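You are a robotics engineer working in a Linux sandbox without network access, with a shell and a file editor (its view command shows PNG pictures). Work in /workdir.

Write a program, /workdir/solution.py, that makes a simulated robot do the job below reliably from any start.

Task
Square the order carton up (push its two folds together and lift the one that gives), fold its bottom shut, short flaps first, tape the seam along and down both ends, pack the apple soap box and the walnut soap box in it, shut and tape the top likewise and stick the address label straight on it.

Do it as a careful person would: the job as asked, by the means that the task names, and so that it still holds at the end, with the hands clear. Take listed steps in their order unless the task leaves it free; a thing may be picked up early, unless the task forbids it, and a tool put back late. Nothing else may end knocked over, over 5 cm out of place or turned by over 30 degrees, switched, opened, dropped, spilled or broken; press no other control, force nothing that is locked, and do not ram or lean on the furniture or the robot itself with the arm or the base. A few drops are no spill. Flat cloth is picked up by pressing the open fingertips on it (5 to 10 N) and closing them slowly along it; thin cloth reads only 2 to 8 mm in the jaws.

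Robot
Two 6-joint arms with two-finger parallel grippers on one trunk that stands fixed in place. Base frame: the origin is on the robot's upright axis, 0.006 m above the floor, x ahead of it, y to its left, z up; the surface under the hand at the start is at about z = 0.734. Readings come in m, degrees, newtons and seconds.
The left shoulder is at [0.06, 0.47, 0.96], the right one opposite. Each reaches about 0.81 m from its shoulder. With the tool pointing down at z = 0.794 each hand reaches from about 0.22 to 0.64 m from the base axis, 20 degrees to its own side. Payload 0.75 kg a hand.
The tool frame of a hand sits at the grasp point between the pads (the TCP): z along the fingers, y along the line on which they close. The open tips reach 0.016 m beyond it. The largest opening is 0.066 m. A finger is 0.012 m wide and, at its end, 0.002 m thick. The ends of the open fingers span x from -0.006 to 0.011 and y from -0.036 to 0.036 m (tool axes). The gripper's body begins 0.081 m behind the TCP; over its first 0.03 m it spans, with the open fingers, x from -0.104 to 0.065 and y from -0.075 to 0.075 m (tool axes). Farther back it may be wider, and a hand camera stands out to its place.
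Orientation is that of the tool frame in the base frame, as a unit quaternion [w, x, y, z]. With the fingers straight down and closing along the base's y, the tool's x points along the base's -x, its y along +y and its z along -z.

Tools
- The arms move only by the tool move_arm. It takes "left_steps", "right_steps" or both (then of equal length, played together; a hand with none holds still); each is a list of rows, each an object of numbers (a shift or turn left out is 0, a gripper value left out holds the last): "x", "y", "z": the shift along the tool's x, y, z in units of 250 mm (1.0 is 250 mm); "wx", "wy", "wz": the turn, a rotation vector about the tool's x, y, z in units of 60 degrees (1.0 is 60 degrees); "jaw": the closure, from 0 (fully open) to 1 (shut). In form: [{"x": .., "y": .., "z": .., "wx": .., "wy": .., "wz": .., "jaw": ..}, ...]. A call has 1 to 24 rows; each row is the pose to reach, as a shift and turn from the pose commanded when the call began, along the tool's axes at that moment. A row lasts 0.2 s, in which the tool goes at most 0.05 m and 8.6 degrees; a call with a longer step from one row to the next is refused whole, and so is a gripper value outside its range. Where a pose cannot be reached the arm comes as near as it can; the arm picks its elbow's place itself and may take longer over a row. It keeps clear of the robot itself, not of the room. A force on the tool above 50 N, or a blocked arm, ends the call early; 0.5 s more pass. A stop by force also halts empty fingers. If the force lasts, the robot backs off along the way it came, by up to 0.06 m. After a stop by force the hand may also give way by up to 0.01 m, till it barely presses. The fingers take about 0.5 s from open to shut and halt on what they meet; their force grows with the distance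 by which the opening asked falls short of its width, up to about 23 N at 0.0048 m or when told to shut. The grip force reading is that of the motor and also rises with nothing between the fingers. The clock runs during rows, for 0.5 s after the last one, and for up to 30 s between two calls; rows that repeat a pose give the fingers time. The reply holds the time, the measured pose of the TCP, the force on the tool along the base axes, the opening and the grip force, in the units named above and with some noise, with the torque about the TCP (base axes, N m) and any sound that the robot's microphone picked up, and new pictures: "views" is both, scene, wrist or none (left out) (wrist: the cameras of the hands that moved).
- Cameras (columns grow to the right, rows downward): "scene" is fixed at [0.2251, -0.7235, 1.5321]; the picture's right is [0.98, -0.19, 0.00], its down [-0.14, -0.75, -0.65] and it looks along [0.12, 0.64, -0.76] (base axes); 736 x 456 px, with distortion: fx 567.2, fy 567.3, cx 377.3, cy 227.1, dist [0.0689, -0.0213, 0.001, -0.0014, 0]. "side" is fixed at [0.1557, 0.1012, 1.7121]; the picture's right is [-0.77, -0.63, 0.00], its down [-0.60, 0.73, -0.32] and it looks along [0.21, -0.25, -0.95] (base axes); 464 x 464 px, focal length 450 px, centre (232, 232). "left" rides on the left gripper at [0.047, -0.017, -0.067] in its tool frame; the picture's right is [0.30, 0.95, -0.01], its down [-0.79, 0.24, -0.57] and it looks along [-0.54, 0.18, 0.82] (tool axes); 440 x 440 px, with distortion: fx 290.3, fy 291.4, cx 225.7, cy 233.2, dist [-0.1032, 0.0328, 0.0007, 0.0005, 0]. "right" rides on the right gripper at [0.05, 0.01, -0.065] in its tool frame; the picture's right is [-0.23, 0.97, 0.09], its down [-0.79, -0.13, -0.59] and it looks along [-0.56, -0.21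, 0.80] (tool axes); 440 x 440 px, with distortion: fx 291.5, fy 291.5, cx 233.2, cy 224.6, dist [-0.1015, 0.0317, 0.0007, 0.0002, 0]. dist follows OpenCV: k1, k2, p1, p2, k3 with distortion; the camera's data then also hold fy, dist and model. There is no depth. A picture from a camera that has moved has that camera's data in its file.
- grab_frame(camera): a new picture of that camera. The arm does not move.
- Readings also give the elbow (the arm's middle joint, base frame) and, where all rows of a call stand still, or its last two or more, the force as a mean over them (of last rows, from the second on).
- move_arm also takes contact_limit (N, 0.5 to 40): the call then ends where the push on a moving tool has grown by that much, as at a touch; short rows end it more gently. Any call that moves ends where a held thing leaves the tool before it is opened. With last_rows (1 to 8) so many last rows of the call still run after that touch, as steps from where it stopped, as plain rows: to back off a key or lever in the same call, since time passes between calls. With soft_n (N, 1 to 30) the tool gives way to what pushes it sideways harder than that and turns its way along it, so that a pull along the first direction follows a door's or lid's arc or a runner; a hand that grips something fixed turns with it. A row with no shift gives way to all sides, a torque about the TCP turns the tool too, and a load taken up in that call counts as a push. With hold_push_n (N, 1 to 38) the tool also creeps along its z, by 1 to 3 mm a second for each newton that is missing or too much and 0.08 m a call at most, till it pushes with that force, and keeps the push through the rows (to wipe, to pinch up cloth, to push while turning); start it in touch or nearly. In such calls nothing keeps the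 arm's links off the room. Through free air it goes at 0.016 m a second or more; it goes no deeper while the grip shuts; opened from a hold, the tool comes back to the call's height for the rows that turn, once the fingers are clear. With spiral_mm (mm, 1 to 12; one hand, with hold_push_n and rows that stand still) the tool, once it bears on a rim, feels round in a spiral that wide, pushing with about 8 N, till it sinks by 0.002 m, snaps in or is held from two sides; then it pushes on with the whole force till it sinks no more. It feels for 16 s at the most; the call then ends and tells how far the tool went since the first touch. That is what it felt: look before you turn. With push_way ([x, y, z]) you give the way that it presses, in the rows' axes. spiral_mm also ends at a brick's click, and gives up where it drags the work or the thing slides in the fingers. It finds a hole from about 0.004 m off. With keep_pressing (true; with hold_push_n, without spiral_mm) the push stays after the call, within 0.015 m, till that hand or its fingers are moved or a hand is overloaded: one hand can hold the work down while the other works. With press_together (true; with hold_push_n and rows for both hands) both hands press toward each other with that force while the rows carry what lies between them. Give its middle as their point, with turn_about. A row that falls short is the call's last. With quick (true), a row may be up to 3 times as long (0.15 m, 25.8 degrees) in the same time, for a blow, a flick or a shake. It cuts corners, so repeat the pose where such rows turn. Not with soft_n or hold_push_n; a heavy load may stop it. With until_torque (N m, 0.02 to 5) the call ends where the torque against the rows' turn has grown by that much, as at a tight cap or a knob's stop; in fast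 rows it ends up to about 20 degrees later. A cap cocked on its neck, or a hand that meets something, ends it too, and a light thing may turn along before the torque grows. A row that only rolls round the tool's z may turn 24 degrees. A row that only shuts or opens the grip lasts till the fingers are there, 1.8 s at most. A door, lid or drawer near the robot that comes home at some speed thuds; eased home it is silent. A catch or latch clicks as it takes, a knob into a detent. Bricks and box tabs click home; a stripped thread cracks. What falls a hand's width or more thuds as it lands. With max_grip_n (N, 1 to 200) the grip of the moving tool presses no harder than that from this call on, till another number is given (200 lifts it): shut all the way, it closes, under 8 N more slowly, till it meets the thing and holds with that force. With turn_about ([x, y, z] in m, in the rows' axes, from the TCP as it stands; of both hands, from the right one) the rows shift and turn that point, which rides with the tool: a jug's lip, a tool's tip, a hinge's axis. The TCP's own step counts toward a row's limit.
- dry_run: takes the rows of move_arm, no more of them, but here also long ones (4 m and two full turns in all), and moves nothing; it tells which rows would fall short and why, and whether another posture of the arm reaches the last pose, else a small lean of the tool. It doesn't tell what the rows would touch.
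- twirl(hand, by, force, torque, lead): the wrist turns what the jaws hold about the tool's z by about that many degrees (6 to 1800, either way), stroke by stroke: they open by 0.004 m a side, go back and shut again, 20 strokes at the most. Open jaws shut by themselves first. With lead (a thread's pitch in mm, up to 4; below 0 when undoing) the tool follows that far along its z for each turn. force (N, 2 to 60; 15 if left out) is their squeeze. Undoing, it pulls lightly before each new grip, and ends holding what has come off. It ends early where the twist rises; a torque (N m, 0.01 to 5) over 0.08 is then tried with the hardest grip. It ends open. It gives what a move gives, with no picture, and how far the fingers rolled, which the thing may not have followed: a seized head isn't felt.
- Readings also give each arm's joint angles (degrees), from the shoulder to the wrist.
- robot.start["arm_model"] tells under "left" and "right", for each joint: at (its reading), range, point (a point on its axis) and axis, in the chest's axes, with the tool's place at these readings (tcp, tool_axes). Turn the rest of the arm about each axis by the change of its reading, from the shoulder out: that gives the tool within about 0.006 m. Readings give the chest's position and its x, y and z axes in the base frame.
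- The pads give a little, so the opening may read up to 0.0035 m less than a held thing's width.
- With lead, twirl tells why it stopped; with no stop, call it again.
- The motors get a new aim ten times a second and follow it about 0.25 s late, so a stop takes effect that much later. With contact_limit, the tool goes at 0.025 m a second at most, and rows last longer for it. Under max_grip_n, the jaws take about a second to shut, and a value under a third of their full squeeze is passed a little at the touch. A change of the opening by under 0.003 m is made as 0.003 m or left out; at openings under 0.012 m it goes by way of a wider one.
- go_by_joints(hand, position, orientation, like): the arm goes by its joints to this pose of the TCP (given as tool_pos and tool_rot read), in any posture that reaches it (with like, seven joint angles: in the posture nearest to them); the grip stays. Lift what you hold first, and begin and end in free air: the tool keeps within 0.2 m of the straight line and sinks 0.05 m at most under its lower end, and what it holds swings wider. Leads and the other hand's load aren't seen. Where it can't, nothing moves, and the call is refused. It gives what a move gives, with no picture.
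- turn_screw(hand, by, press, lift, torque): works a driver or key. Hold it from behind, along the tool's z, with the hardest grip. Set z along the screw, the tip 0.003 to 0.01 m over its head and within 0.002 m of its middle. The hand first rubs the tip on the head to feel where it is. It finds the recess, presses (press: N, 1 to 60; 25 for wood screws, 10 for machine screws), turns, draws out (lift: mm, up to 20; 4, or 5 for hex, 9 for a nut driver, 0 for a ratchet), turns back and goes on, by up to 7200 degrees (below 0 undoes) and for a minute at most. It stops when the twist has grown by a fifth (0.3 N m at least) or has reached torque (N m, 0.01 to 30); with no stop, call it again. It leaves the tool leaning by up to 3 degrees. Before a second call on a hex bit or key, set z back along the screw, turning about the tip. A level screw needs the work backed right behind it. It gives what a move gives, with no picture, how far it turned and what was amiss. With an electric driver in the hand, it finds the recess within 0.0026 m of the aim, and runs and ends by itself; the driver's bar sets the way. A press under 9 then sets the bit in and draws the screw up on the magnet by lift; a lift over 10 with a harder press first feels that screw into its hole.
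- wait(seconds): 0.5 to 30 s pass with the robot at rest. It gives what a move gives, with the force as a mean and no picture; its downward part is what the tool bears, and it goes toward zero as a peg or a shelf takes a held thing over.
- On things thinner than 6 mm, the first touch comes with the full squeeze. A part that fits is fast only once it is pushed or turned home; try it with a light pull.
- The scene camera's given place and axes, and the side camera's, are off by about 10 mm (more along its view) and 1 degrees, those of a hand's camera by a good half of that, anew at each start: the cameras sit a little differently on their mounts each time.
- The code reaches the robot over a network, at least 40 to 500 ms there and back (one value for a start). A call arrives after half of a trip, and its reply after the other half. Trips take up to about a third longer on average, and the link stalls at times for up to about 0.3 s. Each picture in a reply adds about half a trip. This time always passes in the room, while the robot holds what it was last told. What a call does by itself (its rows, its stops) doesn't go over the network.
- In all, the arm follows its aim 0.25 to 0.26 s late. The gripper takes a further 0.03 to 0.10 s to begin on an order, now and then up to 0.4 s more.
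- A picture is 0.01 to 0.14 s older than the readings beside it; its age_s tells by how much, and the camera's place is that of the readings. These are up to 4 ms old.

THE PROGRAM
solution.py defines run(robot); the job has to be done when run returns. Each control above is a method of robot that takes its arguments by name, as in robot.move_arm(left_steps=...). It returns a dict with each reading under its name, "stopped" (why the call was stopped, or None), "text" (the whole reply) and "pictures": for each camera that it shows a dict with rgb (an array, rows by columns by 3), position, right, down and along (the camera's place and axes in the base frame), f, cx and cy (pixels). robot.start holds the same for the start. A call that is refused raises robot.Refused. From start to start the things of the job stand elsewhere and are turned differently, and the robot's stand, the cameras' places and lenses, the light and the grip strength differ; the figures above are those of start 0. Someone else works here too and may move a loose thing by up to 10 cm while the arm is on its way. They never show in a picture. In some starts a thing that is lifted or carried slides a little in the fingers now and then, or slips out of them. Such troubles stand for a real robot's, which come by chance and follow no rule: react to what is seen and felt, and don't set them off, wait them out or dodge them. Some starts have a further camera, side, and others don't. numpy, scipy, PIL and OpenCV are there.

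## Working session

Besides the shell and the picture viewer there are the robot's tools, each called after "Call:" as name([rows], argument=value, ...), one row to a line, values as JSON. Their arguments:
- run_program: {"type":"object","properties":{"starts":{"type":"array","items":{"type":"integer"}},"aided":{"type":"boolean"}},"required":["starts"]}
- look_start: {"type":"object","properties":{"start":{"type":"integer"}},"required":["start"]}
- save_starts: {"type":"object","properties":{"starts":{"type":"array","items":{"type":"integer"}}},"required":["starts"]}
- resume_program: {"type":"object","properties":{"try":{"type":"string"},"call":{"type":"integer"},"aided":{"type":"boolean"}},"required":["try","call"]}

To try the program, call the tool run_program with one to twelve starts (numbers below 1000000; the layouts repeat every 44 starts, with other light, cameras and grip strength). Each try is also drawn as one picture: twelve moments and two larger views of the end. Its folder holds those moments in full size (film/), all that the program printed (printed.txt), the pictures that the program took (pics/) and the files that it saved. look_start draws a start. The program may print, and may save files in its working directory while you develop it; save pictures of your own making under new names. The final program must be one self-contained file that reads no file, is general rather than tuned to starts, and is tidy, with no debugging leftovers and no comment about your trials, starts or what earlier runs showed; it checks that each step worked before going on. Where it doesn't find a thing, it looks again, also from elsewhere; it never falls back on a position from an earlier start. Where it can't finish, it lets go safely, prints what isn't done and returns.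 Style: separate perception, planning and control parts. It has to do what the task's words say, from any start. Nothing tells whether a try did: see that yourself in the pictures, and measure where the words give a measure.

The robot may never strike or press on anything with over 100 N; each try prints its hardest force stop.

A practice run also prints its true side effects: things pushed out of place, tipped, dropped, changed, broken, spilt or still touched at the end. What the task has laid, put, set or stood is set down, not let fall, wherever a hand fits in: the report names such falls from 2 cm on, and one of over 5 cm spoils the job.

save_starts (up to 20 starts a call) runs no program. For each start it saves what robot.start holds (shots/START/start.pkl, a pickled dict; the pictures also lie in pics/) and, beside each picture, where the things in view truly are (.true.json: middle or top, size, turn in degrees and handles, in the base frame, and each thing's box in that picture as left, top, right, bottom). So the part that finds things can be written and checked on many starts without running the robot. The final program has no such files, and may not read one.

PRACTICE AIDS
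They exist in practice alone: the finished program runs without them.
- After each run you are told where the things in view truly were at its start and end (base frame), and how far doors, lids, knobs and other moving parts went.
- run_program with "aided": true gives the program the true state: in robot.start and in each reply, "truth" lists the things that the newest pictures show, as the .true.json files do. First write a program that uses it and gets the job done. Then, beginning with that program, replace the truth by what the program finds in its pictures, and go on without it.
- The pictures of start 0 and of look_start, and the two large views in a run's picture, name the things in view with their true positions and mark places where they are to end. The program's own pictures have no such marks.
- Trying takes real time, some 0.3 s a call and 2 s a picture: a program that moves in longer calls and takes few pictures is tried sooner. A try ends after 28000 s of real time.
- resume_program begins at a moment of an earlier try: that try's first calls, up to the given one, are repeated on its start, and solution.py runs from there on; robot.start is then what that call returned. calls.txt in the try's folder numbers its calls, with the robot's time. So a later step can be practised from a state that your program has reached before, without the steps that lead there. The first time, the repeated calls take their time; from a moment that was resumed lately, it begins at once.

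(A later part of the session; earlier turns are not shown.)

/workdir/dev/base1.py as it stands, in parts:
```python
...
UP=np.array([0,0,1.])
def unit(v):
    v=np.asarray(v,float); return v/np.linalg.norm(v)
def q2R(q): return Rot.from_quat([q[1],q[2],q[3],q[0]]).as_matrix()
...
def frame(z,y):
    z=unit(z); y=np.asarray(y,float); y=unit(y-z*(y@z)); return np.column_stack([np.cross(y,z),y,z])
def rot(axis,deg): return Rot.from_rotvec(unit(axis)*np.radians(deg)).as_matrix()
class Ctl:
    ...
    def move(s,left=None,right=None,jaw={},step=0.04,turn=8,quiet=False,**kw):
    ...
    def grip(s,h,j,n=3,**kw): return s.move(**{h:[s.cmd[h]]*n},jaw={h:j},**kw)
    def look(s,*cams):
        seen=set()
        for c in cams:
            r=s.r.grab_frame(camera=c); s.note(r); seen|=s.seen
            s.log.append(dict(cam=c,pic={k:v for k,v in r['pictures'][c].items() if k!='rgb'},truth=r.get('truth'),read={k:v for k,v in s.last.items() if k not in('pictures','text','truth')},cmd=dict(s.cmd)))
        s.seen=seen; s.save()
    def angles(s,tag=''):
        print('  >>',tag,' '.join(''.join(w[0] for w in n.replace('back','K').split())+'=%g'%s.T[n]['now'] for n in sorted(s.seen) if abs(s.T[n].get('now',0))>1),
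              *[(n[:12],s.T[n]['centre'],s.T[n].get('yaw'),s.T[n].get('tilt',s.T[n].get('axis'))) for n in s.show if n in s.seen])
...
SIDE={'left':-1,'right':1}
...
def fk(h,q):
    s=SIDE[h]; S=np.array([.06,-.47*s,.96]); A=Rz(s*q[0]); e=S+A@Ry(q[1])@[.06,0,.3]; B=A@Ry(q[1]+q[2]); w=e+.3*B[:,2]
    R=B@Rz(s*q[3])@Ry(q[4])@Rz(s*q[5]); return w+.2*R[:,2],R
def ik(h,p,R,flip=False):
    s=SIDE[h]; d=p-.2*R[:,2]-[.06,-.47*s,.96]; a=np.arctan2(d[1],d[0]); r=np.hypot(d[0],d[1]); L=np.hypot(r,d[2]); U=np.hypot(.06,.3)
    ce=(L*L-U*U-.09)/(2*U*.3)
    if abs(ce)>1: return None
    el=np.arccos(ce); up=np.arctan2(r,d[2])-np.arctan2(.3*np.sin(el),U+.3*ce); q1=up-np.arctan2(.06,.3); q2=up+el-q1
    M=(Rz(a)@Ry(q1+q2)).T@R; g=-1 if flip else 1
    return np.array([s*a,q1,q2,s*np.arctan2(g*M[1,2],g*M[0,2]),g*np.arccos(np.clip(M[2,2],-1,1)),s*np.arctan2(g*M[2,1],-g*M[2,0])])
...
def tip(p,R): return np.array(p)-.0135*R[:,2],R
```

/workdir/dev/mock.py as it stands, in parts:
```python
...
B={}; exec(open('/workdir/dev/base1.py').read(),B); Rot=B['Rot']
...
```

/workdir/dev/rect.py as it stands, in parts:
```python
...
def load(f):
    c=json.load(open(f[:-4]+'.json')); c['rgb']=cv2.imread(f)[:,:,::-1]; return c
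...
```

View /workdir/pics/m.png

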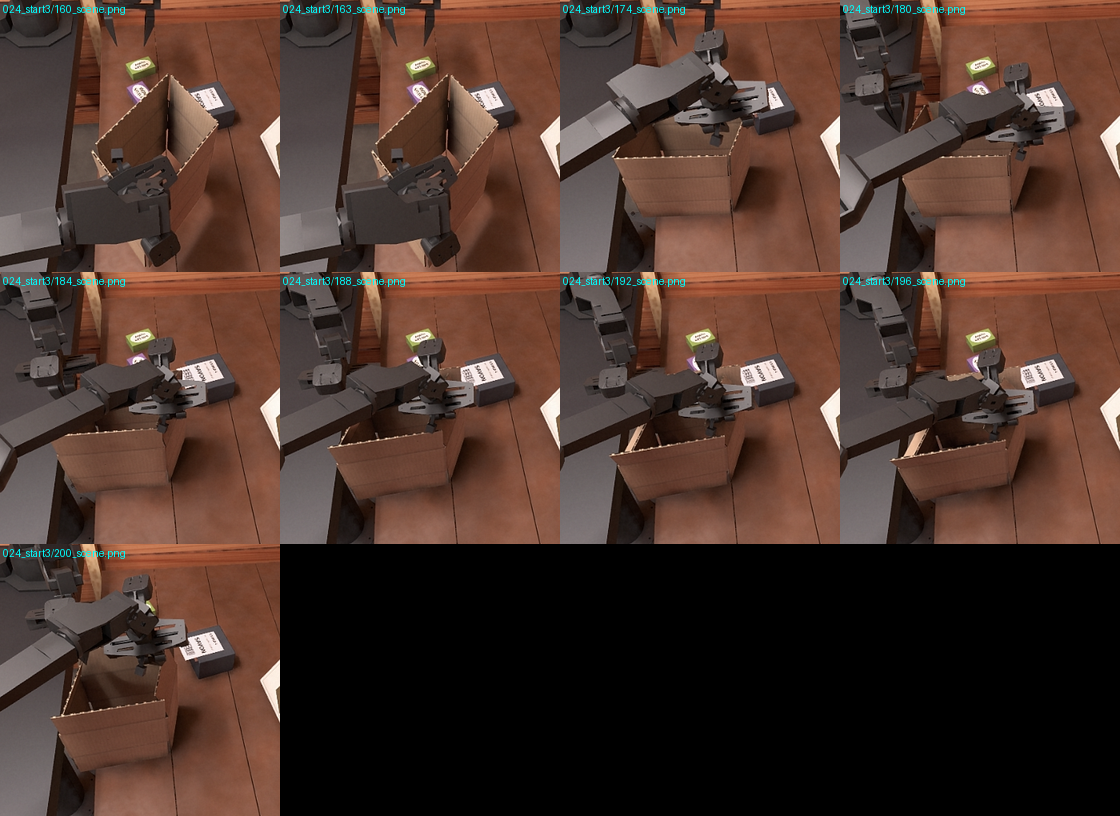

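```bash
cd /workdir
cat > dev/kfit.py <<'E'
exec(open('/workdir/dev/base1.py').read())
import glob
def jac(h,q):
    p,R=fk(h,q); J=np.zeros((6,6))
    for i in range(6):
        d=np.zeros(6); d[i]=1e-6; p1,R1=fk(h,q+d); J[:3,i]=(p1-p)/1e-6; J[3:,i]=Rot.from_matrix(R1@R.T).as_rotvec()/1e-6
    return J
if __name__=='__main__':
  X=[];Y=[]
  for r in('016','017','023','024'):
    seen=set()
    for e in pickle.load(open(glob.glob(f'runs/{r}*/log.pkl')[0],'rb'))[2:]:
        for h in SIDE:
            if r<'020' and e['read']['clock']<26: continue
            if r<'020' and h=='left': continue
            if (h,e['read']['clock']) in seen: continue
            seen.add((h,e['read']['clock']))
            q0=np.radians(np.delete(e['read'][h+'_joint angles'],2)); fl=q0[4]<0
            q=ik(h,np.array(e['read'][h+'_tool_pos']),q2R(e['read'][h+'_tool_rot']),fl); qc=ik(h,*e['cmd'][h],fl)
            tau=jac(h,q).T@np.r_[e['read'][h+'_wrist_force'],e['read'][h+'_ft_torque']]; X.append((q0-qc+np.pi)%(2*np.pi)-np.pi); Y.append(tau)
  X=np.array(X);Y=np.array(Y)
  for i in range(6):
    k=np.polyfit(X[:,i],Y[:,i],1); print(i,k,np.std(Y[:,i]-np.polyval(k,X[:,i])),np.std(Y[:,i]),np.percentile(abs(Y[:,i]),[25,50,75]))
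E
python3 dev/kfit.py
python3 -c "
import pickle
L=pickle.load(open('runs/017_start5/log.pkl','rb'))
for e in L[7:10]:
  print(e['cam'],[(t['name'].replace('order carton ',''),t.get('box')) for t in e['truth']])
print(L[0]['pic'])
"; ls runs/017_start5/pics | head -5; cat shots/5/pics/000_right.true.json | head -c 600
```

```text
0 [68.5901 -0.0569] 0.31069405451938353 1.474940903205752 [0.115  0.2154 0.8012]
1 [256.5754  -3.8656] 1.938607508618231 4.764376710362327 [0.7825 1.363  1.6146]
2 [226.6805  -1.7723] 1.253500603292151 3.5017585218381653 [0.8532 1.1274 2.5378]
3 [27.859   0.0136] 0.3647348438036742 0.47174739636494495 [0.1249 0.2734 0.4712]
4 [15.1098 -0.1952] 1.1397413551466176 1.1424018389620125 [0.2618 0.5766 1.4525]
5 [4.1524 0.0152] 0.0640721462020427 0.07485926461383581 [0.0175 0.0354 0.0706]
right [('order carton', None), ('apple soap box', None), ('inside', None), ('walnut soap box', None), ('address label', None), ('red tape gun', None), ('label feeder', None), ('left top flap', None), ('left wall', None), ('front top flap', None), ('left bottom flap', None), ('right wall', None), ('back bottom flap', None), ('back wall', None), ('front bottom flap', None), ('right top flap', None)]
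scene [('order carton', None), ('apple soap box', None), ('inside', None), ('walnut soap box', None), ('address label', None), ('red tape gun', None), ('label feeder', None), ('left top flap', None), ('left wall', None), ('front top flap', None), ('left bottom flap', None), ('right wall', None), ('back bottom flap', None), ('back wall', None), ('front bottom flap', None), ('right top flap', None)]
right [('order carton', None), ('apple soap box', None), ('inside', None), ('walnut soap box', None), ('address label', None), ('front top flap', None), ('left wall', None), ('left top flap', None), ('back wall', None), ('back top flap', None), ('front bottom flap', None), ('left bottom flap', None), ('red tape gun', None), ('back bottom flap', None), ('label feeder', None), ('carton leaflet', None)]
{'position': array([ 0.3117, -0.4833,  1.0694]), 'right': array([0.3532, 0.9355, 0.0109]), 'down': array([ 0.7863, -0.3031,  0.5383]), 'along': array([ 0.5069, -0.1815, -0.8427]), 'f': 274.3, 'cx': 225.8, 'cy': 222.2, 'fy': 273.4, 'dist': array([-0.056 ,  0.0189, -0.0018,  0.0003,  0.    ]), 'model': 'radial', 'age_s': 0.115, 'rgb': array([[[174, 117, 130],
        [173, 116, 130],
        [173, 117, 131],
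        ...,
        [178, 167, 126],
        [181, 170, 130],
        [183, 171, 131]],

       [[171, 114, 128],
        [170, 115, 129],
        [172, 117, 131],
        ...,
        [179, 166, 127],
        [182, 170, 129],
        [183, 171, 130]],

       [[171, 115, 129],
        [171, 115, 129],
        [173, 118, 130],
        ...,
        [182, 169, 129],
        [183, 170, 130],
        [182, 168, 129]],

       ...,

       [[ 66,  38,   0],
        [180, 141,  68],
        [178, 135,  50],
        ...,
        [235, 248, 250],
        [233, 246, 248],
        [228, 241, 243]],

       [[ 67,  41,   0],
        [186, 148,  70],
        [190, 146,  55],
        ...,
        [234, 247, 250],
        [234, 247, 250],
        [231, 244, 247]],

       [[ 66,  39,   0],
        [182, 144,  65],
        [191, 148,  54],
        ...,
        [234, 248, 250],
        [235, 248, 251],
        [234, 247, 250]]], shape=(440, 440, 3), dtype=uint8)}
000_left.json
000_left.png
000_right.json
000_right.png
000_scene.json
{"time_s": 0.0, "things": [{"name": "order carton", "centre": [0.353, -0.108, 0.736], "size": [0.22, 0.101, 0.004], "yaw": -81.0, "tilt": 0, "foot_top_z": [0.734, 0.737]}, {"name": "apple soap box", "centre": [0.256, 0.023, 0.749], "size": [0.08, 0.054, 0.03], "yaw": -175.0, "tilt": 0, "foot_top_z": [0.734, 0.764], "box": [329, -6, 342, -2]}, {"name": "order carton inside", "top": [0.309, -0.114, 0.812], "size": [0.208, 0.138], "yaw": -81.0}, {"name": "walnut soap box", "centre": [0.271, 0.278, 0.749], "size": [0.08, 0.054, 0.03], "yaw": -24.0, "tilt": 0, "foot_top_z": [0.734, 0.764]}, {"name"
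```

```bash
cd /workdir; sed -n 138,144p runs/024_start3/calls.txt
cat >> dev/base1.py <<'E'
def jac(h,q):
    p,R=fk(h,q); J=np.zeros((6,6))
    for i in range(6):
        d=np.zeros(6); d[i]=1e-6; p1,R1=fk(h,q+d); J[:3,i]=(p1-p)/1e-6; J[3:,i]=Rot.from_matrix(R1@R.T).as_rotvec()/1e-6
    return J
KJ=np.array([68,220,200,30,50,6.])
def push(h,pose,F,hidden=.0005):
    p,R=pose; J=jac(h,ik(h,p,R)); d=J@(J[:3].T@F/KJ); return p+d[:3]+hidden*np.array(F),Rot.from_rotvec(d[3:]).as_matrix()@R
E
cat dev/base1.py - > solution.py <<'E'
def run(robot):
    c=Ctl(robot); zt=.737; c.show=[]; c.look('left','right','scene')
    def fold(names,side,F,Rs,stops):
        H={h:np.array(c.T[n]['pivot']) for h,n in names.items()}; mid=(H['left']+H['right'])/2; N={h:unit(mid-H[h]) for h in H}
        H={h:H[h]+np.cross(N[h],UP)*side for h in H}
        def at(h,a,F,r=.062):
            a=np.radians(a); return push(h,tip(H[h]+r*(N[h]*np.sin(a)+UP*np.cos(a)),Rs[h]),F*(N[h]*np.cos(a)-UP*np.sin(a)))
        c.move(**{h:[tip(H[h]-N[h]*.04+UP*z,Rs[h]) for z in(.125,.06)] for h in H},jaw={'left':1,'right':1},step=.03,quiet=True)
        a0=-10
        for a1 in stops:
            c.move(**{h:[at(h,a,F*np.clip((a+10)/30,0,1)) for a in range(a0,a1+1,5)] for h in H},quiet=a1<60); a0=a1+5; c.look('left','right','scene'); c.angles(a1)
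        c.move(**{h:[at(h,a,0) for a in(90,60,40)]+[tip(H[h]+N[h]*.03+UP*.125,Rs[h])] for h in H},step=.015,quiet=True); c.look('left','right','scene'); c.angles()
    c.move(left=([.25,.05,1.08],None),quiet=True)
    fold(dict(left='right bottom flap',right='left bottom flap'),.03,9,dict(left=frame([.15,-.55,-1],[1,0,0]),right=frame([.05,.5,-1],[-1,0,0])),(20,45,70,95,115))
E
python3 dev/mock.py 024 7 | tail -2
```

```text
138 167.3 s go_by_joints
139 167.4 s grab_frame
140 167.5 s grab_frame
141 167.6 s grab_frame
142 169.4 s move_arm
143 171.0 s move_arm
144 173.2 s move_arm
mock ok
```

```bash
cd /workdir
cat >> dev/base1.py <<'E'
def fold(c,names,side,F,Rs,stops,r=.062,back=True):
    H={h:np.array(c.T[n]['pivot']) for h,n in names.items()}; mid=(H['left']+H['right'])/2; N={h:unit(mid-H[h]) for h in H}
    H={h:H[h]+np.cross(N[h],UP)*side for h in H}
    def at(h,a,F):
        a=np.radians(a); return push(h,tip(H[h]+r*(N[h]*np.sin(a)+UP*np.cos(a)),Rs[h]),F*(N[h]*np.cos(a)-UP*np.sin(a)))
    c.move(**{h:[tip(H[h]-N[h]*.04+UP*z,Rs[h]) for z in(.115,.06)] for h in H},jaw={'left':1,'right':1},step=.03,quiet=True)
    a0=-10
    for a1 in stops:
        c.move(**{h:[at(h,a,F*np.clip((a+10)/30,0,1)) for a in range(a0,a1+1,5)] for h in H},quiet=a1<60); a0=a1+5; c.look('left','right','scene'); c.angles(a1)
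    if back: c.move(**{h:[at(h,a,0) for a in(90,60,40)]+[tip(H[h]+N[h]*.03+UP*.115,Rs[h])] for h in H},step=.015,quiet=True); c.look('left','right','scene'); c.angles()
E
cat dev/base1.py - > solution.py <<'E'
def run(robot):
    c=Ctl(robot); zt=.737; c.show=[]; c.look('left','right','scene')
    f=c.T['left bottom flap']; n=unit(np.cross(f['axis'],UP)); n*=-np.sign(n[0]); p=np.array(f['pivot'])+UP*.055; R=frame(-UP,n)
    mid=(np.array(c.T['left wall']['centre'])+c.T['right wall']['centre'])/2
    c.move(right=[(p+UP*.06,R),(p,R)],step=.02,jaw={'right':0},quiet=True); c.grip('right',1,quiet=True)
    W=[]
    for k in np.linspace(0,1,12)[1:]:
        Y=rot(UP,-66*k); W.append((mid+k*np.array([.35-mid[0],-.14-mid[1],.003])+Y@(p-mid),Y@R))
    c.move(right=W,quiet=True); c.grip('right',.3,quiet=True); c.move(right=(W[-1][0]+UP*.08,None),step=.02,quiet=True); c.look('left','right','scene'); c.angles()
    c.move(left=([.25,.05,1.08],None),quiet=True)
    s=np.array([-.5,.866,0]); t=np.cross(s,UP)
    fold(c,dict(left='right bottom flap',right='left bottom flap'),.02,9,dict(left=frame(-s*.35-UP,-t),right=frame(s*.35-UP,t)),(20,45,70,95))
E
python3 dev/mock.py 024 7 | tail -2
```

```text
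Traceback (most recent call last):
  File "/workdir/dev/mock.py", line 31, in <module>
    with contextlib.redirect_stdout(io.StringIO()): S['run'](M())
                                                    ~~~~~~~~^^^^^
  File "/workdir/solution.py", line 141, in run
    c.move(right=[(p+UP*.06,R),(p,R)],step=.02,jaw={'right':0},quiet=True); c.grip('right',1,quiet=True)
    ~~~~~~^^^^^^^^^^^^^^^^^^^^^^^^^^^^^^^^^^^^^^^^^^^^^^^^^^^^^^^^^^^^^^^^
  File "/workdir/solution.py", line 54, in move
    if qs[0] is None: raise RuntimeError(f'{h} out of reach at {k}/{N} {p}')
                      ^^^^^^^^^^^^^^^^^^^^^^^^^^^^^^^^^^^^^^^^^^^^^^^^^^^^^^
RuntimeError: right out of reach at 4/8 [ 0.461 -0.092  1.026]
```

```bash
cd /workdir; sed -i "s/f=c.T\['left bottom flap'\]/f=c.T['right bottom flap']/" solution.py; python3 dev/mock.py 024 7 2>&1| tail -8 | cut -c1-200; python3 -c "
exec(open('dev/base1.py').read())
s=np.array([-.5,.866,0]); t=np.cross(s,UP)
for h,g,R in(('left',1,frame(-s*.35-UP,-t)),('right',-1,frame(s*.35-UP,t))):
  for a,z in((.15,1.03),(.05,.91),(.08,1.03)): print(np.degrees(ik(h,*tip(np.array([.35,-.14,z])+g*s*a,R))))"
```

```text
    ~~~~^^^^^^^^^^^^^^^^^^^^^^^^^^^^^^^^^^^^^^^^^^^^^^^^^^^^^^^^^^^^^^^^^^^^^^^^^^^^^^^^^^^^^^^^^^^^^^^^^^^^^^^^^^^^^^^^^^^^^^^^^^^^^^^^^^^^^^
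  File "/workdir/solution.py", line 132, in fold
    c.move(**{h:[tip(H[h]-N[h]*.04+UP*z,Rs[h]) for z in(.115,.06)] for h in H},jaw={'left':1,'right':1},step=.03,quiet=True)
    ~~~~~~^^^^^^^^^^^^^^^^^^^^^^^^^^^^^^^^^^^^^^^^^^^^^^^^^^^^^^^^^^^^^^^^^^^^^^^^^^^^^^^^^^^^^^^^^^^^^^^^^^^^^^^^^^^^^^^^^^
  File "/workdir/solution.py", line 54, in move
    if qs[0] is None: raise RuntimeError(f'{h} out of reach at {k}/{N} {p}')
                      ^^^^^^^^^^^^^^^^^^^^^^^^^^^^^^^^^^^^^^^^^^^^^^^^^^^^^^
RuntimeError: right out of reach at 9/22 [ 0.4075 -0.057   1.0439]
[  66.7836   19.3602   69.0413   -2.3458   72.4478 -172.8855]
[  65.5648   45.4245   47.6903   -1.9845   67.6919 -173.9916]
[  65.882    38.9619   36.3686   -1.9463   85.4766 -174.2919]
[19.1533 12.5663 79.0085 18.9446 92.0749 79.236 ]
[32.7874 16.2517 97.2655 21.0112 66.9616 84.4038]
[28.6595 11.0686 81.1064 19.2921 88.39   88.0155]
```

```bash
cd /workdir; sed -i "s/left=frame(-s\*.35-UP,-t)/left=frame(-s*.35-UP,t)/" solution.py; tail -1 solution.py
```

```text
    fold(c,dict(left='right bottom flap',right='left bottom flap'),.02,9,dict(left=frame(-s*.35-UP,t),right=frame(s*.35-UP,t)),(20,45,70,95))
```

Call:
resume_program(try="024_start3", call=141, aided=true)

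```text
start 3: the program ran to its end; ended at 196 s after 33 calls; force stops 0; side effects: none; picture: runs/025_start3/film.png
truly, at the start (base frame, m): order carton middle [0.403, -0.085, 0.739], turned -82.0 degrees; apple soap box middle [0.366, 0.352, 0.752], turned -157.0 degrees; order carton inside top [0.359, -0.091, 0.816], turned -82.0 degrees; walnut soap box middle [0.364, 0.217, 0.752], turned 119.0 degrees; address label middle [0.533, 0.14, 0.813], turned -75.0 degrees; order carton left bottom flap middle [0.314, -0.062, 0.746], turned to 0.0 degrees (shut 90.0, open 0.0); order carton left wall middle [0.398, -0.05, 0.746], turned to 2.0 degrees (shut 90.0, open 0.0); order carton front bottom flap middle [0.316, -0.098, 0.739], turned to 0.0 degrees (shut 90.0, open 0.0); order carton left top flap middle [0.482, -0.038, 0.746], turned to 0.0 degrees (shut 90.0, open 0.0); order carton front top flap middle [0.491, -0.072, 0.739], turned to 0.0 degrees (shut 90.0, open 0.0); order carton back bottom flap middle [0.337, -0.246, 0.748], turned to 0.0 degrees (shut 90.0, open 0.0); order carton back wall middle [0.425, -0.233, 0.748], turned to 178.0 degrees (shut 90.0, open 0.0); label feeder middle [0.558, 0.146, 0.775], turned -75.0 degrees; order carton right bottom flap middle [0.346, -0.28, 0.742], turned to -0.0 degrees (shut 90.0, open 0.0); order carton right wall middle [0.43, -0.268, 0.742], turned to 2.0 degrees (shut 90.0, open 0.0); order carton back top flap middle [0.513, -0.22, 0.748], turned to 0.0 degrees (shut 90.0, open 0.0)
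truly, at the end (base frame, m): order carton middle [0.332, -0.062, 0.864], turned -147.0 degrees; apple soap box middle [0.366, 0.352, 0.752], turned -157.0 degrees; order carton inside top [0.373, -0.126, 0.909], turned -147.0 degrees; walnut soap box middle [0.364, 0.233, 0.752], turned 117.0 degrees; address label middle [0.533, 0.14, 0.813], turned -75.0 degrees; order carton front bottom flap middle [0.332, -0.062, 0.953], turned to 0.5 degrees (shut 90.0, open 0.0); order carton left bottom flap middle [0.422, -0.078, 0.949], turned to 1.1 degrees (shut 90.0, open 0.0); order carton back bottom flap middle [0.325, -0.215, 0.953], turned to -0.4 degrees (shut 90.0, open 0.0); order carton right bottom flap middle [0.235, -0.198, 0.949], turned to 0.8 degrees (shut 90.0, open 0.0); order carton left wall middle [0.423, -0.078, 0.864], turned to 53.6 degrees (shut 90.0, open 0.0); order carton back wall middle [0.325, -0.214, 0.864], turned to 126.4 degrees (shut 90.0, open 0.0); order carton right wall middle [0.234, -0.198, 0.864], turned to 53.6 degrees (shut 90.0, open 0.0); order carton front top flap middle [0.332, -0.062, 0.775], turned to 1.4 degrees (shut 90.0, open 0.0); order carton left top flap middle [0.423, -0.078, 0.779], turned to -1.4 degrees (shut 90.0, open 0.0); order carton back top flap middle [0.325, -0.215, 0.775], turned to -0.6 degrees (shut 90.0, open 0.0); order carton right top flap middle [0.234, -0.198, 0.779], turned to 0.3 degrees (shut 90.0, open 0.0)
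truly, parts that move: order carton left bottom flap turns from 90 (shut) to 0 (open) degrees: 0 at the start, 0 to 1.6 on the way, 1.1 at the end; order carton left wall turns from 90 (shut) to 0 (open) degrees: 2 at the start, 2 to 72.2 on the way, 53.6 at the end; order carton front bottom flap turns from 90 (shut) to 0 (open) degrees: 0 at the start, 0 to 0.8 on the way, 0.5 at the end; order carton left top flap turns from 90 (shut) to 0 (open) degrees: 0 at the start, -1.7 to 0 on the way, -1.4 at the end; order carton front top flap turns from 90 (shut) to 0 (open) degrees: 0 at the start, -0.2 to 11.2 on the way, 1.4 at the end; order carton back bottom flap turns from 90 (shut) to 0 (open) degrees: 0 at the start, -1.2 to 0.1 on the way, -0.4 at the end; order carton back wall turns from 90 (shut) to 0 (open) degrees: 178 at the start, 107.8 to 178 on the way, 126.4 at the end; order carton right bottom flap turns from 90 (shut) to 0 (open) degrees: -0 at the start, -5.3 to 3.9 on the way, 0.8 at the end
  >>  Kw=118.2 lw=61.8 rw=61.8
  >> 20 Kw=144.4 lbf=1.6 lw=35.6 rbf=3 rw=35.6
  >> 45 Kbf=-1.2 Kw=154.4 lbf=1.3 lw=25.6 rbf=2.7 rw=25.6
 l at [ 0.32  -0.088  0.912] err [-5.  1. -9.] [ 0.9  0.6 -0.4] F [-6.2, 11.8, -1.9] gap 0.0 t 190.3  
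 r at [ 0.412 -0.157  0.927] err [ 1. -3. -2.] [-0.1  0.4 -0.5] F [2.4, 0.3, 3.1] gap 0.0 t 190.3  
  >> 70 Kw=157 lw=23 rbf=1.4 rw=23
 l at [ 0.322 -0.086  0.884] err [ 3.  2. -7.] [0.4 0.2 0.4] F [2.0, -2.6, 2.8] gap 0.0 t 192.3  
 r at [ 0.421 -0.161  0.92 ] err [ 1.  6. 21.] [ 2.  -0.7  0. ] F [-1.3, -2.9, 30.1] gap 0.0 t 192.3  
  >> 95 Ktf=-5.4 Kw=153.9 ftf=3.6 lbf=1.1 ltf=-1.7 lw=26.1 rw=26.1
  >>  Kw=126.4 ftf=1.4 lbf=1.1 ltf=-1.4 lw=53.6 rw=53.6
```

```bash
cd /workdir
sed -n 104,110p runs/023_start3/calls.txt | tr '\n' ';'
cat dev/base1.py - > solution.py <<'E'
def run(robot):
    c=Ctl(robot); zt=.737; c.show=[]; c.look('left','right','scene')
    w=c.T['right wall']; ex=-unit(w['axis']); ey=np.cross(UP,ex); o=np.array(w['pivot']); p0,R0=c.cmd['right']; th=w['now']
    def wall(t): A=rot(-ex,t-th); return o+A@(p0-o)-UP*.002,A@R0
    c.move(right=[wall(t) for t in range(85,114,4)]); c.look('left','right'); c.angles()
    c.move(right=[wall(t) for t in range(110,89,-4)]); c.look('left','right'); c.angles()
    p,R=c.cmd['right']; W=[]
    for a in range(5,91,5):
        k=a/90; A=rot(UP,-20*k)@rot(ey,a); q=p+k*np.array([.30-p[0],-.24-p[1],0]); q[2]=zt+.233*np.sin(np.radians(a))+.069*np.cos(np.radians(a))+.012
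        W.append((q,A@R))
    c.move(right=W[:9]); c.look('left','right'); c.angles(); c.move(right=W[9:]); c.look('left','right'); c.angles()
    c.move(right=(q-UP*.008,None),quiet=True); c.grip('right',.2,quiet=True); c.move(right=(q+UP*.07,None),step=.02,quiet=True); c.look('left','right','scene'); c.angles()
    f=c.T['front bottom flap']; n=unit(np.cross(f['axis'],UP)); n*=-np.sign(n[0]); p=np.array(f['pivot'])+UP*.055; R=frame(-UP,n)
    d=np.array(c.T['left wall']['centre'])-c.T['right wall']['centre']; mid=c.T['right wall']['centre']+d/2; dy=120-np.degrees(np.arctan2(d[1],d[0]))
    c.move(right=[(p+UP*.07,R),(p,R)],step=.02,jaw={'right':0},quiet=True); c.grip('right',1,quiet=True)
    W=[]
    for k in np.linspace(0,1,12)[1:]:
        Y=rot(UP,dy*k); W.append((mid+k*np.array([.35-mid[0],-.14-mid[1],.003])+Y@(p-mid),Y@R))
    c.move(right=W,quiet=True); c.grip('right',.3,quiet=True); c.move(right=(W[-1][0]+UP*.08,None),step=.02,quiet=True); c.look('left','right','scene'); c.angles()
    c.move(left=([.25,.05,1.08],None),quiet=True)
    s=np.array([-.5,.866,0]); t=np.cross(s,UP)
    fold(c,dict(left='left bottom flap',right='right bottom flap'),.0,9,dict(left=frame(-s*.35-UP,t),right=frame(s*.35-UP,t)),(20,45,70,95))
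E
```

```text
104 136.9 s move_arm;105 137.1 s grab_frame;106 138.9 s move_arm;107 140.5 s move_arm;108 140.6 s grab_frame;109 140.7 s grab_frame;110 142.3 s move_arm;
```

```bash
cd /workdir; sed -i "s/n\*=-np.sign(n\[0\]); p=np/n*=np.sign(n[0]); p=np/; s/rot(UP,-20\*k)/rot(UP,-8*k)/" solution.py; python3 dev/mock.py 023 3 2>&1 | grep -v '\^' | tail -5 | cut -c1-200
```

```text
mock ok
```

Call:
resume_program(try="023_start3", call=107, aided=true)

```text
start 3: the program ran to its end; ended at 183 s after 51 calls; force stops 0; side effects: none; picture: runs/026_start3/film.png
truly, at the start (base frame, m): order carton middle [0.403, -0.085, 0.739], turned -82.0 degrees; apple soap box middle [0.366, 0.352, 0.752], turned -157.0 degrees; order carton inside top [0.359, -0.091, 0.816], turned -82.0 degrees; walnut soap box middle [0.364, 0.217, 0.752], turned 119.0 degrees; address label middle [0.533, 0.14, 0.813], turned -75.0 degrees; order carton left bottom flap middle [0.314, -0.062, 0.746], turned to 0.0 degrees (shut 90.0, open 0.0); order carton left wall middle [0.398, -0.05, 0.746], turned to 2.0 degrees (shut 90.0, open 0.0); order carton front bottom flap middle [0.316, -0.098, 0.739], turned to 0.0 degrees (shut 90.0, open 0.0); order carton left top flap middle [0.482, -0.038, 0.746], turned to 0.0 degrees (shut 90.0, open 0.0); order carton front top flap middle [0.491, -0.072, 0.739], turned to 0.0 degrees (shut 90.0, open 0.0); order carton back bottom flap middle [0.337, -0.246, 0.748], turned to 0.0 degrees (shut 90.0, open 0.0); order carton back wall middle [0.425, -0.233, 0.748], turned to 178.0 degrees (shut 90.0, open 0.0); label feeder middle [0.558, 0.146, 0.775], turned -75.0 degrees; order carton right bottom flap middle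 [0.346, -0.28, 0.742], turned to -0.0 degrees (shut 90.0, open 0.0); order carton right wall middle [0.43, -0.268, 0.742], turned to 2.0 degrees (shut 90.0, open 0.0); order carton back top flap middle [0.513, -0.22, 0.748], turned to 0.0 degrees (shut 90.0, open 0.0)
truly, at the end (base frame, m): order carton middle [0.305, -0.198, 0.864], turned 0.0 degrees; apple soap box middle [0.366, 0.352, 0.752], turned -157.0 degrees; order carton inside top [0.305, -0.121, 0.909], turned 0.0 degrees; walnut soap box middle [0.364, 0.233, 0.752], turned 117.0 degrees; address label middle [0.533, 0.14, 0.813], turned -75.0 degrees; order carton front bottom flap middle [0.305, -0.198, 0.953], turned to -0.7 degrees (shut 90.0, open 0.0); order carton left bottom flap middle [0.246, -0.14, 0.949], turned to 1.4 degrees (shut 90.0, open 0.0); order carton back bottom flap middle [0.408, -0.083, 0.953], turned to -0.8 degrees (shut 90.0, open 0.0); order carton right bottom flap middle [0.467, -0.141, 0.949], turned to 1.4 degrees (shut 90.0, open 0.0); order carton left wall middle [0.245, -0.14, 0.864], turned to 47.0 degrees (shut 90.0, open 0.0); order carton back wall middle [0.408, -0.084, 0.864], turned to 133.0 degrees (shut 90.0, open 0.0); order carton right wall middle [0.468, -0.142, 0.864], turned to 47.0 degrees (shut 90.0, open 0.0); order carton left top flap middle [0.245, -0.14, 0.779], turned to -0.0 degrees (shut 90.0, open 0.0); order carton back top flap middle [0.408, -0.084, 0.775], turned to 0.3 degrees (shut 90.0, open 0.0); order carton front top flap middle [0.305, -0.198, 0.775], turned to -0.1 degrees (shut 90.0, open 0.0); order carton right top flap middle [0.468, -0.142, 0.779], turned to 0.3 degrees (shut 90.0, open 0.0)
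truly, parts that move: order carton left bottom flap turns from 90 (shut) to 0 (open) degrees: 0 at the start, 0 to 4.2 on the way, 1.4 at the end; order carton left wall turns from 90 (shut) to 0 (open) degrees: 2 at the start, 2 to 117.3 on the way, 47 at the end; order carton front bottom flap turns from 90 (shut) to 0 (open) degrees: 0 at the start, -3.3 to 2.3 on the way, -0.7 at the end; order carton left top flap turns from 90 (shut) to 0 (open) degrees: 0 at the start, 0 to 0 on the way, -0 at the end; order carton front top flap turns from 90 (shut) to 0 (open) degrees: 0 at the start, -2.6 to 1 on the way, -0.1 at the end; order carton back bottom flap turns from 90 (shut) to 0 (open) degrees: 0 at the start, -1.7 to 0.1 on the way, -0.8 at the end; order carton back wall turns from 90 (shut) to 0 (open) degrees: 178 at the start, 62.7 to 178 on the way, 133 at the end; order carton right bottom flap turns from 90 (shut) to 0 (open) degrees: -0 at the start, -5.4 to 3.9 on the way, 1.4 at the end
 r at [ 0.308 -0.217  0.798] err [ 4.  2. 10.] [ 0.1 -1.4  1.1] F [-3.2, -3.2, 25.2] gap 0.0028 t 143.1  
  >>  Kw=62.7 lw=117.3 rbf=3.4 rw=117.3
 r at [ 0.303 -0.239  0.802] err [-0.  3.  1.] [-0.3 -0.6  0.5] F [-2.8, 2.1, 10.0] gap 0.0025 t 145.1  
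  >>  Kw=86.9 fbf=2 lw=93.1 rbf=3.9 rw=93.1
 r at [ 0.298 -0.244  0.957] err [-4. -3. -6.] [-0.9  0.2 -0.2] F [-4.6, -4.5, -2.8] gap 0.0025 t 147.8  
  >>  Kw=96 fbf=1.3 lw=84 rbf=-1.1 rw=84
 r at [ 0.299 -0.242  0.976] err [-1. -2. -6.] [-1.4  0.5 -0.4] F [-5.7, -3.0, -2.1] gap 0.0025 t 150.4  
  >>  Kw=101.2 fbf=1.3 lw=78.8 rbf=-5.4 rw=78.8
  >>  Kw=101.1 fbf=1.3 lw=78.9 rw=78.9
  >>  Kw=107.2 fbf=1.4 ftf=-1.4 lw=72.8 rw=72.8
  >> 20 Kw=148.6 fbf=-2 lbf=4 lw=31.4 rbf=2.6 rw=31.4
  >> 45 Kbf=-1.7 Kw=159.8 fbf=-2.7 lbf=3.9 lw=20.2 rbf=2.9 rw=20.2
 l at [ 0.316 -0.092  0.912] err [ 1.  2. -9.] [0.8 0.3 0.3] F [-4.0, 12.6, 1.8] gap 0.0 t 176.6  
 r at [ 0.363 -0.194  0.93 ] err [ 2. -2. -1.] [-0.   0.3 -0.4] F [0.7, -1.0, 3.5] gap 0.0 t 176.6  
  >> 70 Kbf=-1.7 Kw=166 fbf=-2.1 lbf=2.9 lw=14 rbf=2.5 rw=14
 l at [ 0.316 -0.096  0.911] err [ 4. -4. 21.] [-2.7  0.1  1.5] F [3.8, -6.8, 21.2] gap 0.0 t 178.6  
 r at [ 0.368 -0.196  0.909] err [-0.  6.  6.] [ 1.2 -0.9  2.1] F [0.2, 1.8, 13.5] gap 0.0 t 178.6  
  >> 95 Kbf=-1.7 Kw=165.9 fbf=-3.3 lbf=4.2 lw=14.1 rbf=2.6 rw=14.1
  >>  Kw=133 lbf=1.4 lw=47 rbf=1.4 rw=47
```

```bash
cd /workdir
sed -n 133,140p runs/026_start3/calls.txt | tr '\n' ';'
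sed -i "s/jaw={'left':1,'right':1},step=.03,quiet=True)/jaw={'left':jaw,'right':jaw},step=.03,quiet=True)/; s/r=.062,back=True)/r=.062,back=True,jaw=0)/" dev/base1.py
cat dev/base1.py - > solution.py <<'E'
def run(robot):
    c=Ctl(robot); zt=.737; c.show=[]; c.look('left','right','scene')
    d=np.array(c.T['left wall']['centre'])-c.T['right wall']['centre']; print(d); s=unit(d); t=np.cross(s,UP)
    fold(c,dict(left='left bottom flap',right='right bottom flap'),.0,9,dict(left=frame(-s*.35-UP,t),right=frame(s*.35-UP,t)),(0,20,45,70,95))
E
```

```text
133 166.0 s move_arm;134 166.1 s grab_frame;135 166.2 s grab_frame;136 166.3 s grab_frame;137 168.1 s move_arm;138 170.5 s move_arm;139 172.5 s move_arm;140 172.7 s grab_frame;
```

Call:
resume_program(try="026_start3", call=137, aided=true)

```text
start 3: the program ran to its end; ended at 184 s after 28 calls; force stops 0; side effects: order box back bottom is still touched; order box front bottom is still touched; order box left bottom is still touched; order box right bottom is still touched; picture: runs/027_start3/film.png
truly, at the start (base frame, m): order carton middle [0.403, -0.085, 0.739], turned -82.0 degrees; apple soap box middle [0.366, 0.352, 0.752], turned -157.0 degrees; order carton inside top [0.359, -0.091, 0.816], turned -82.0 degrees; walnut soap box middle [0.364, 0.217, 0.752], turned 119.0 degrees; address label middle [0.533, 0.14, 0.813], turned -75.0 degrees; order carton left bottom flap middle [0.314, -0.062, 0.746], turned to 0.0 degrees (shut 90.0, open 0.0); order carton left wall middle [0.398, -0.05, 0.746], turned to 2.0 degrees (shut 90.0, open 0.0); order carton front bottom flap middle [0.316, -0.098, 0.739], turned to 0.0 degrees (shut 90.0, open 0.0); order carton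 left top flap middle [0.482, -0.038, 0.746], turned to 0.0 degrees (shut 90.0, open 0.0); order carton front top flap middle [0.491, -0.072, 0.739], turned to 0.0 degrees (shut 90.0, open 0.0); order carton back bottom flap middle [0.337, -0.246, 0.748], turned to 0.0 degrees (shut 90.0, open 0.0); order carton back wall middle [0.425, -0.233, 0.748], turned to 178.0 degrees (shut 90.0, open 0.0); label feeder middle [0.558, 0.146, 0.775], turned -75.0 degrees; order carton right bottom flap middle [0.346, -0.28, 0.742], turned to -0.0 degrees (shut 90.0, open 0.0); order carton right wall middle [0.43, -0.268, 0.742], turned to 2.0 degrees (shut 90.0, open 0.0); order carton back top flap middle [0.513, -0.22, 0.748], turned to 0.0 degrees (shut 90.0, open 0.0)
truly, at the end (base frame, m): order carton middle [0.304, -0.219, 0.952], turned 9.0 degrees; apple soap box middle [0.366, 0.352, 0.752], turned -157.0 degrees; order carton inside top [0.29, -0.137, 0.985], turned 9.0 degrees; walnut soap box middle [0.364, 0.233, 0.752], turned 117.0 degrees; address label middle [0.533, 0.14, 0.813], turned -75.0 degrees; order carton back bottom flap middle [0.385, -0.08, 1.027], turned to -0.9 degrees (shut 90.0, open 0.0); order carton front bottom flap middle [0.299, -0.207, 1.04], turned to -1.0 degrees (shut 90.0, open 0.0); order carton right bottom flap middle [0.452, -0.128, 1.034], turned to 1.1 degrees (shut 90.0, open 0.0); order carton left bottom flap middle [0.233, -0.161, 1.025], turned to 1.5 degrees (shut 90.0, open 0.0); order carton back wall middle [0.39, -0.093, 0.939], turned to 133.9 degrees (shut 90.0, open 0.0); order carton right wall middle [0.457, -0.139, 0.95], turned to 46.1 degrees (shut 90.0, open 0.0); order carton left wall middle [0.237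, -0.172, 0.941], turned to 46.1 degrees (shut 90.0, open 0.0); order carton front top flap middle [0.31, -0.231, 0.864], turned to -1.2 degrees (shut 90.0, open 0.0); order carton right top flap middle [0.463, -0.152, 0.866], turned to -1.4 degrees (shut 90.0, open 0.0); order carton back top flap middle [0.396, -0.106, 0.852], turned to 1.4 degrees (shut 90.0, open 0.0); order carton left top flap middle [0.242, -0.183, 0.857], turned to -0.0 degrees (shut 90.0, open 0.0)
truly, parts that move: order carton left bottom flap turns from 90 (shut) to 0 (open) degrees: 0 at the start, 0 to 3.5 on the way, 1.5 at the end; order carton left wall turns from 90 (shut) to 0 (open) degrees: 2 at the start, 2 to 117.3 on the way, 46.1 at the end; order carton front bottom flap turns from 90 (shut) to 0 (open) degrees: 0 at the start, -1.5 to 2.3 on the way, -1 at the end; order carton left top flap turns from 90 (shut) to 0 (open) degrees: 0 at the start, 0 to 0 on the way, -0 at the end; order carton front top flap turns from 90 (shut) to 0 (open) degrees: 0 at the start, -5.6 to 1 on the way, -1.2 at the end; order carton back bottom flap turns from 90 (shut) to 0 (open) degrees: 0 at the start, -2 to 0.1 on the way, -0.9 at the end; order carton back wall turns from 90 (shut) to 0 (open) degrees: 178 at the start, 62.7 to 178 on the way, 133.9 at the end; order carton right bottom flap turns from 90 (shut) to 0 (open) degrees: -0 at the start, -5.4 to 3.9 on the way, 1.1 at the end
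[-0.109  0.195  0.   ]
  >> 0 Ktf=1.2 Kw=111.6 fbf=1.4 ftf=-1.3 lbf=2.8 lw=68.4 rbf=2.7 rw=68.4
  >> 20 Kw=139 lbf=2.8 lw=41 rbf=2.8 rw=41
  >> 45 Kw=147.9 fbf=-1.5 lbf=3.5 lw=32.1 rbf=2.3 rw=32.1
 l at [ 0.311 -0.093  0.915] err [-4.  1. -7.] [ 0.6  0.2 -0.4] F [-1.1, 2.9, 2.1] gap 0.0657 t 177.8  
 r at [ 0.365 -0.195  0.933] err [ 3. -3.  2.] [ 0.5 -0.2 -0.5] F [2.7, 0.2, 5.5] gap 0.066 t 177.8  
  >> 70 Kw=151.1 fbf=-1.4 lbf=3.2 lw=28.9 rbf=1.7 rw=28.9
 l at [ 0.309 -0.091  0.885] err [-3.  1. -6.] [ 0.8  0.4 -0. ] F [0.8, -2.2, 2.2] gap 0.0657 t 179.8  
 r at [ 0.375 -0.198  0.92 ] err [ 7.  4. 18.] [ 2.4 -1.8  0.4] F [0.4, -2.2, 29.9] gap 0.0651 t 179.8  
  >> 95 Kbf=-2 Ktf=4.2 Kw=150.3 ftf=-5.6 lbf=1.5 lw=29.7 rbf=3.9 rtf=-2.1 rw=29.7
  >>  Ktf=1.4 Kw=133.9 ftf=-1.2 lbf=1.5 lw=46.1 rbf=1.1 rtf=-1.4 rw=46.1
```

```bash
cd /workdir
cat >> dev/base1.py <<'E'
def bend(c,h,name,stops,sg=1,r=.045):
    f=c.T[name]; H=np.array(f['pivot']); mid=(np.array(c.T['left wall']['centre'])+c.T['right wall']['centre'])/2
    n=unit(np.cross(f['axis'],UP)); n*=np.sign(n@(mid-H)); ax=np.cross(UP,n); a0=int(f['now'])
    def at(a,r=r): A=rot(ax,a); return H+A@(UP*r-n*.002),A@frame(-UP,sg*n)
    c.move(**{h:[at(a0,.12),at(a0)]},jaw={h:.3},step=.02,quiet=True); c.grip(h,1,quiet=True); c.look(h,'scene'); c.angles('pinched')
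    for a1 in stops:
        c.move(**{h:[at(a) for a in np.linspace(a0,a1,6)[1:]]}); a0=a1; c.look(h,'scene'); c.angles(a1)
    c.grip(h,.3,quiet=True); c.move(**{h:at(a0,.125)},step=.02,quiet=True); c.look(h,'scene'); c.angles('free')
E
cat dev/base1.py - > solution.py <<'E'
def run(robot):
    c=Ctl(robot); zt=.737; c.show=[]; c.look('left','right','scene')
    c.move(left=([.25,.2,1.08],None),quiet=True)
    bend(c,'right','right bottom flap',(20,40,55,25))
    c.move(right=(c.cmd['right'][0]+[.04,-.07,.02],frame(-UP,[0,1,0])),quiet=True)
    d=np.array(c.T['left wall']['centre'])-c.T['right wall']['centre']; s=unit(d); t=np.cross(s,UP)
    fold(c,dict(left='left bottom flap',right='right bottom flap'),.0,8,dict(left=frame(-s*.35-UP,t),right=frame(s*.35-UP,t)),(20,45,70,95))
E
python3 dev/mock.py 027 2 2>&1 | grep -v '\^' | tail -5 | cut -c1-200
```

```text
mock ok
```

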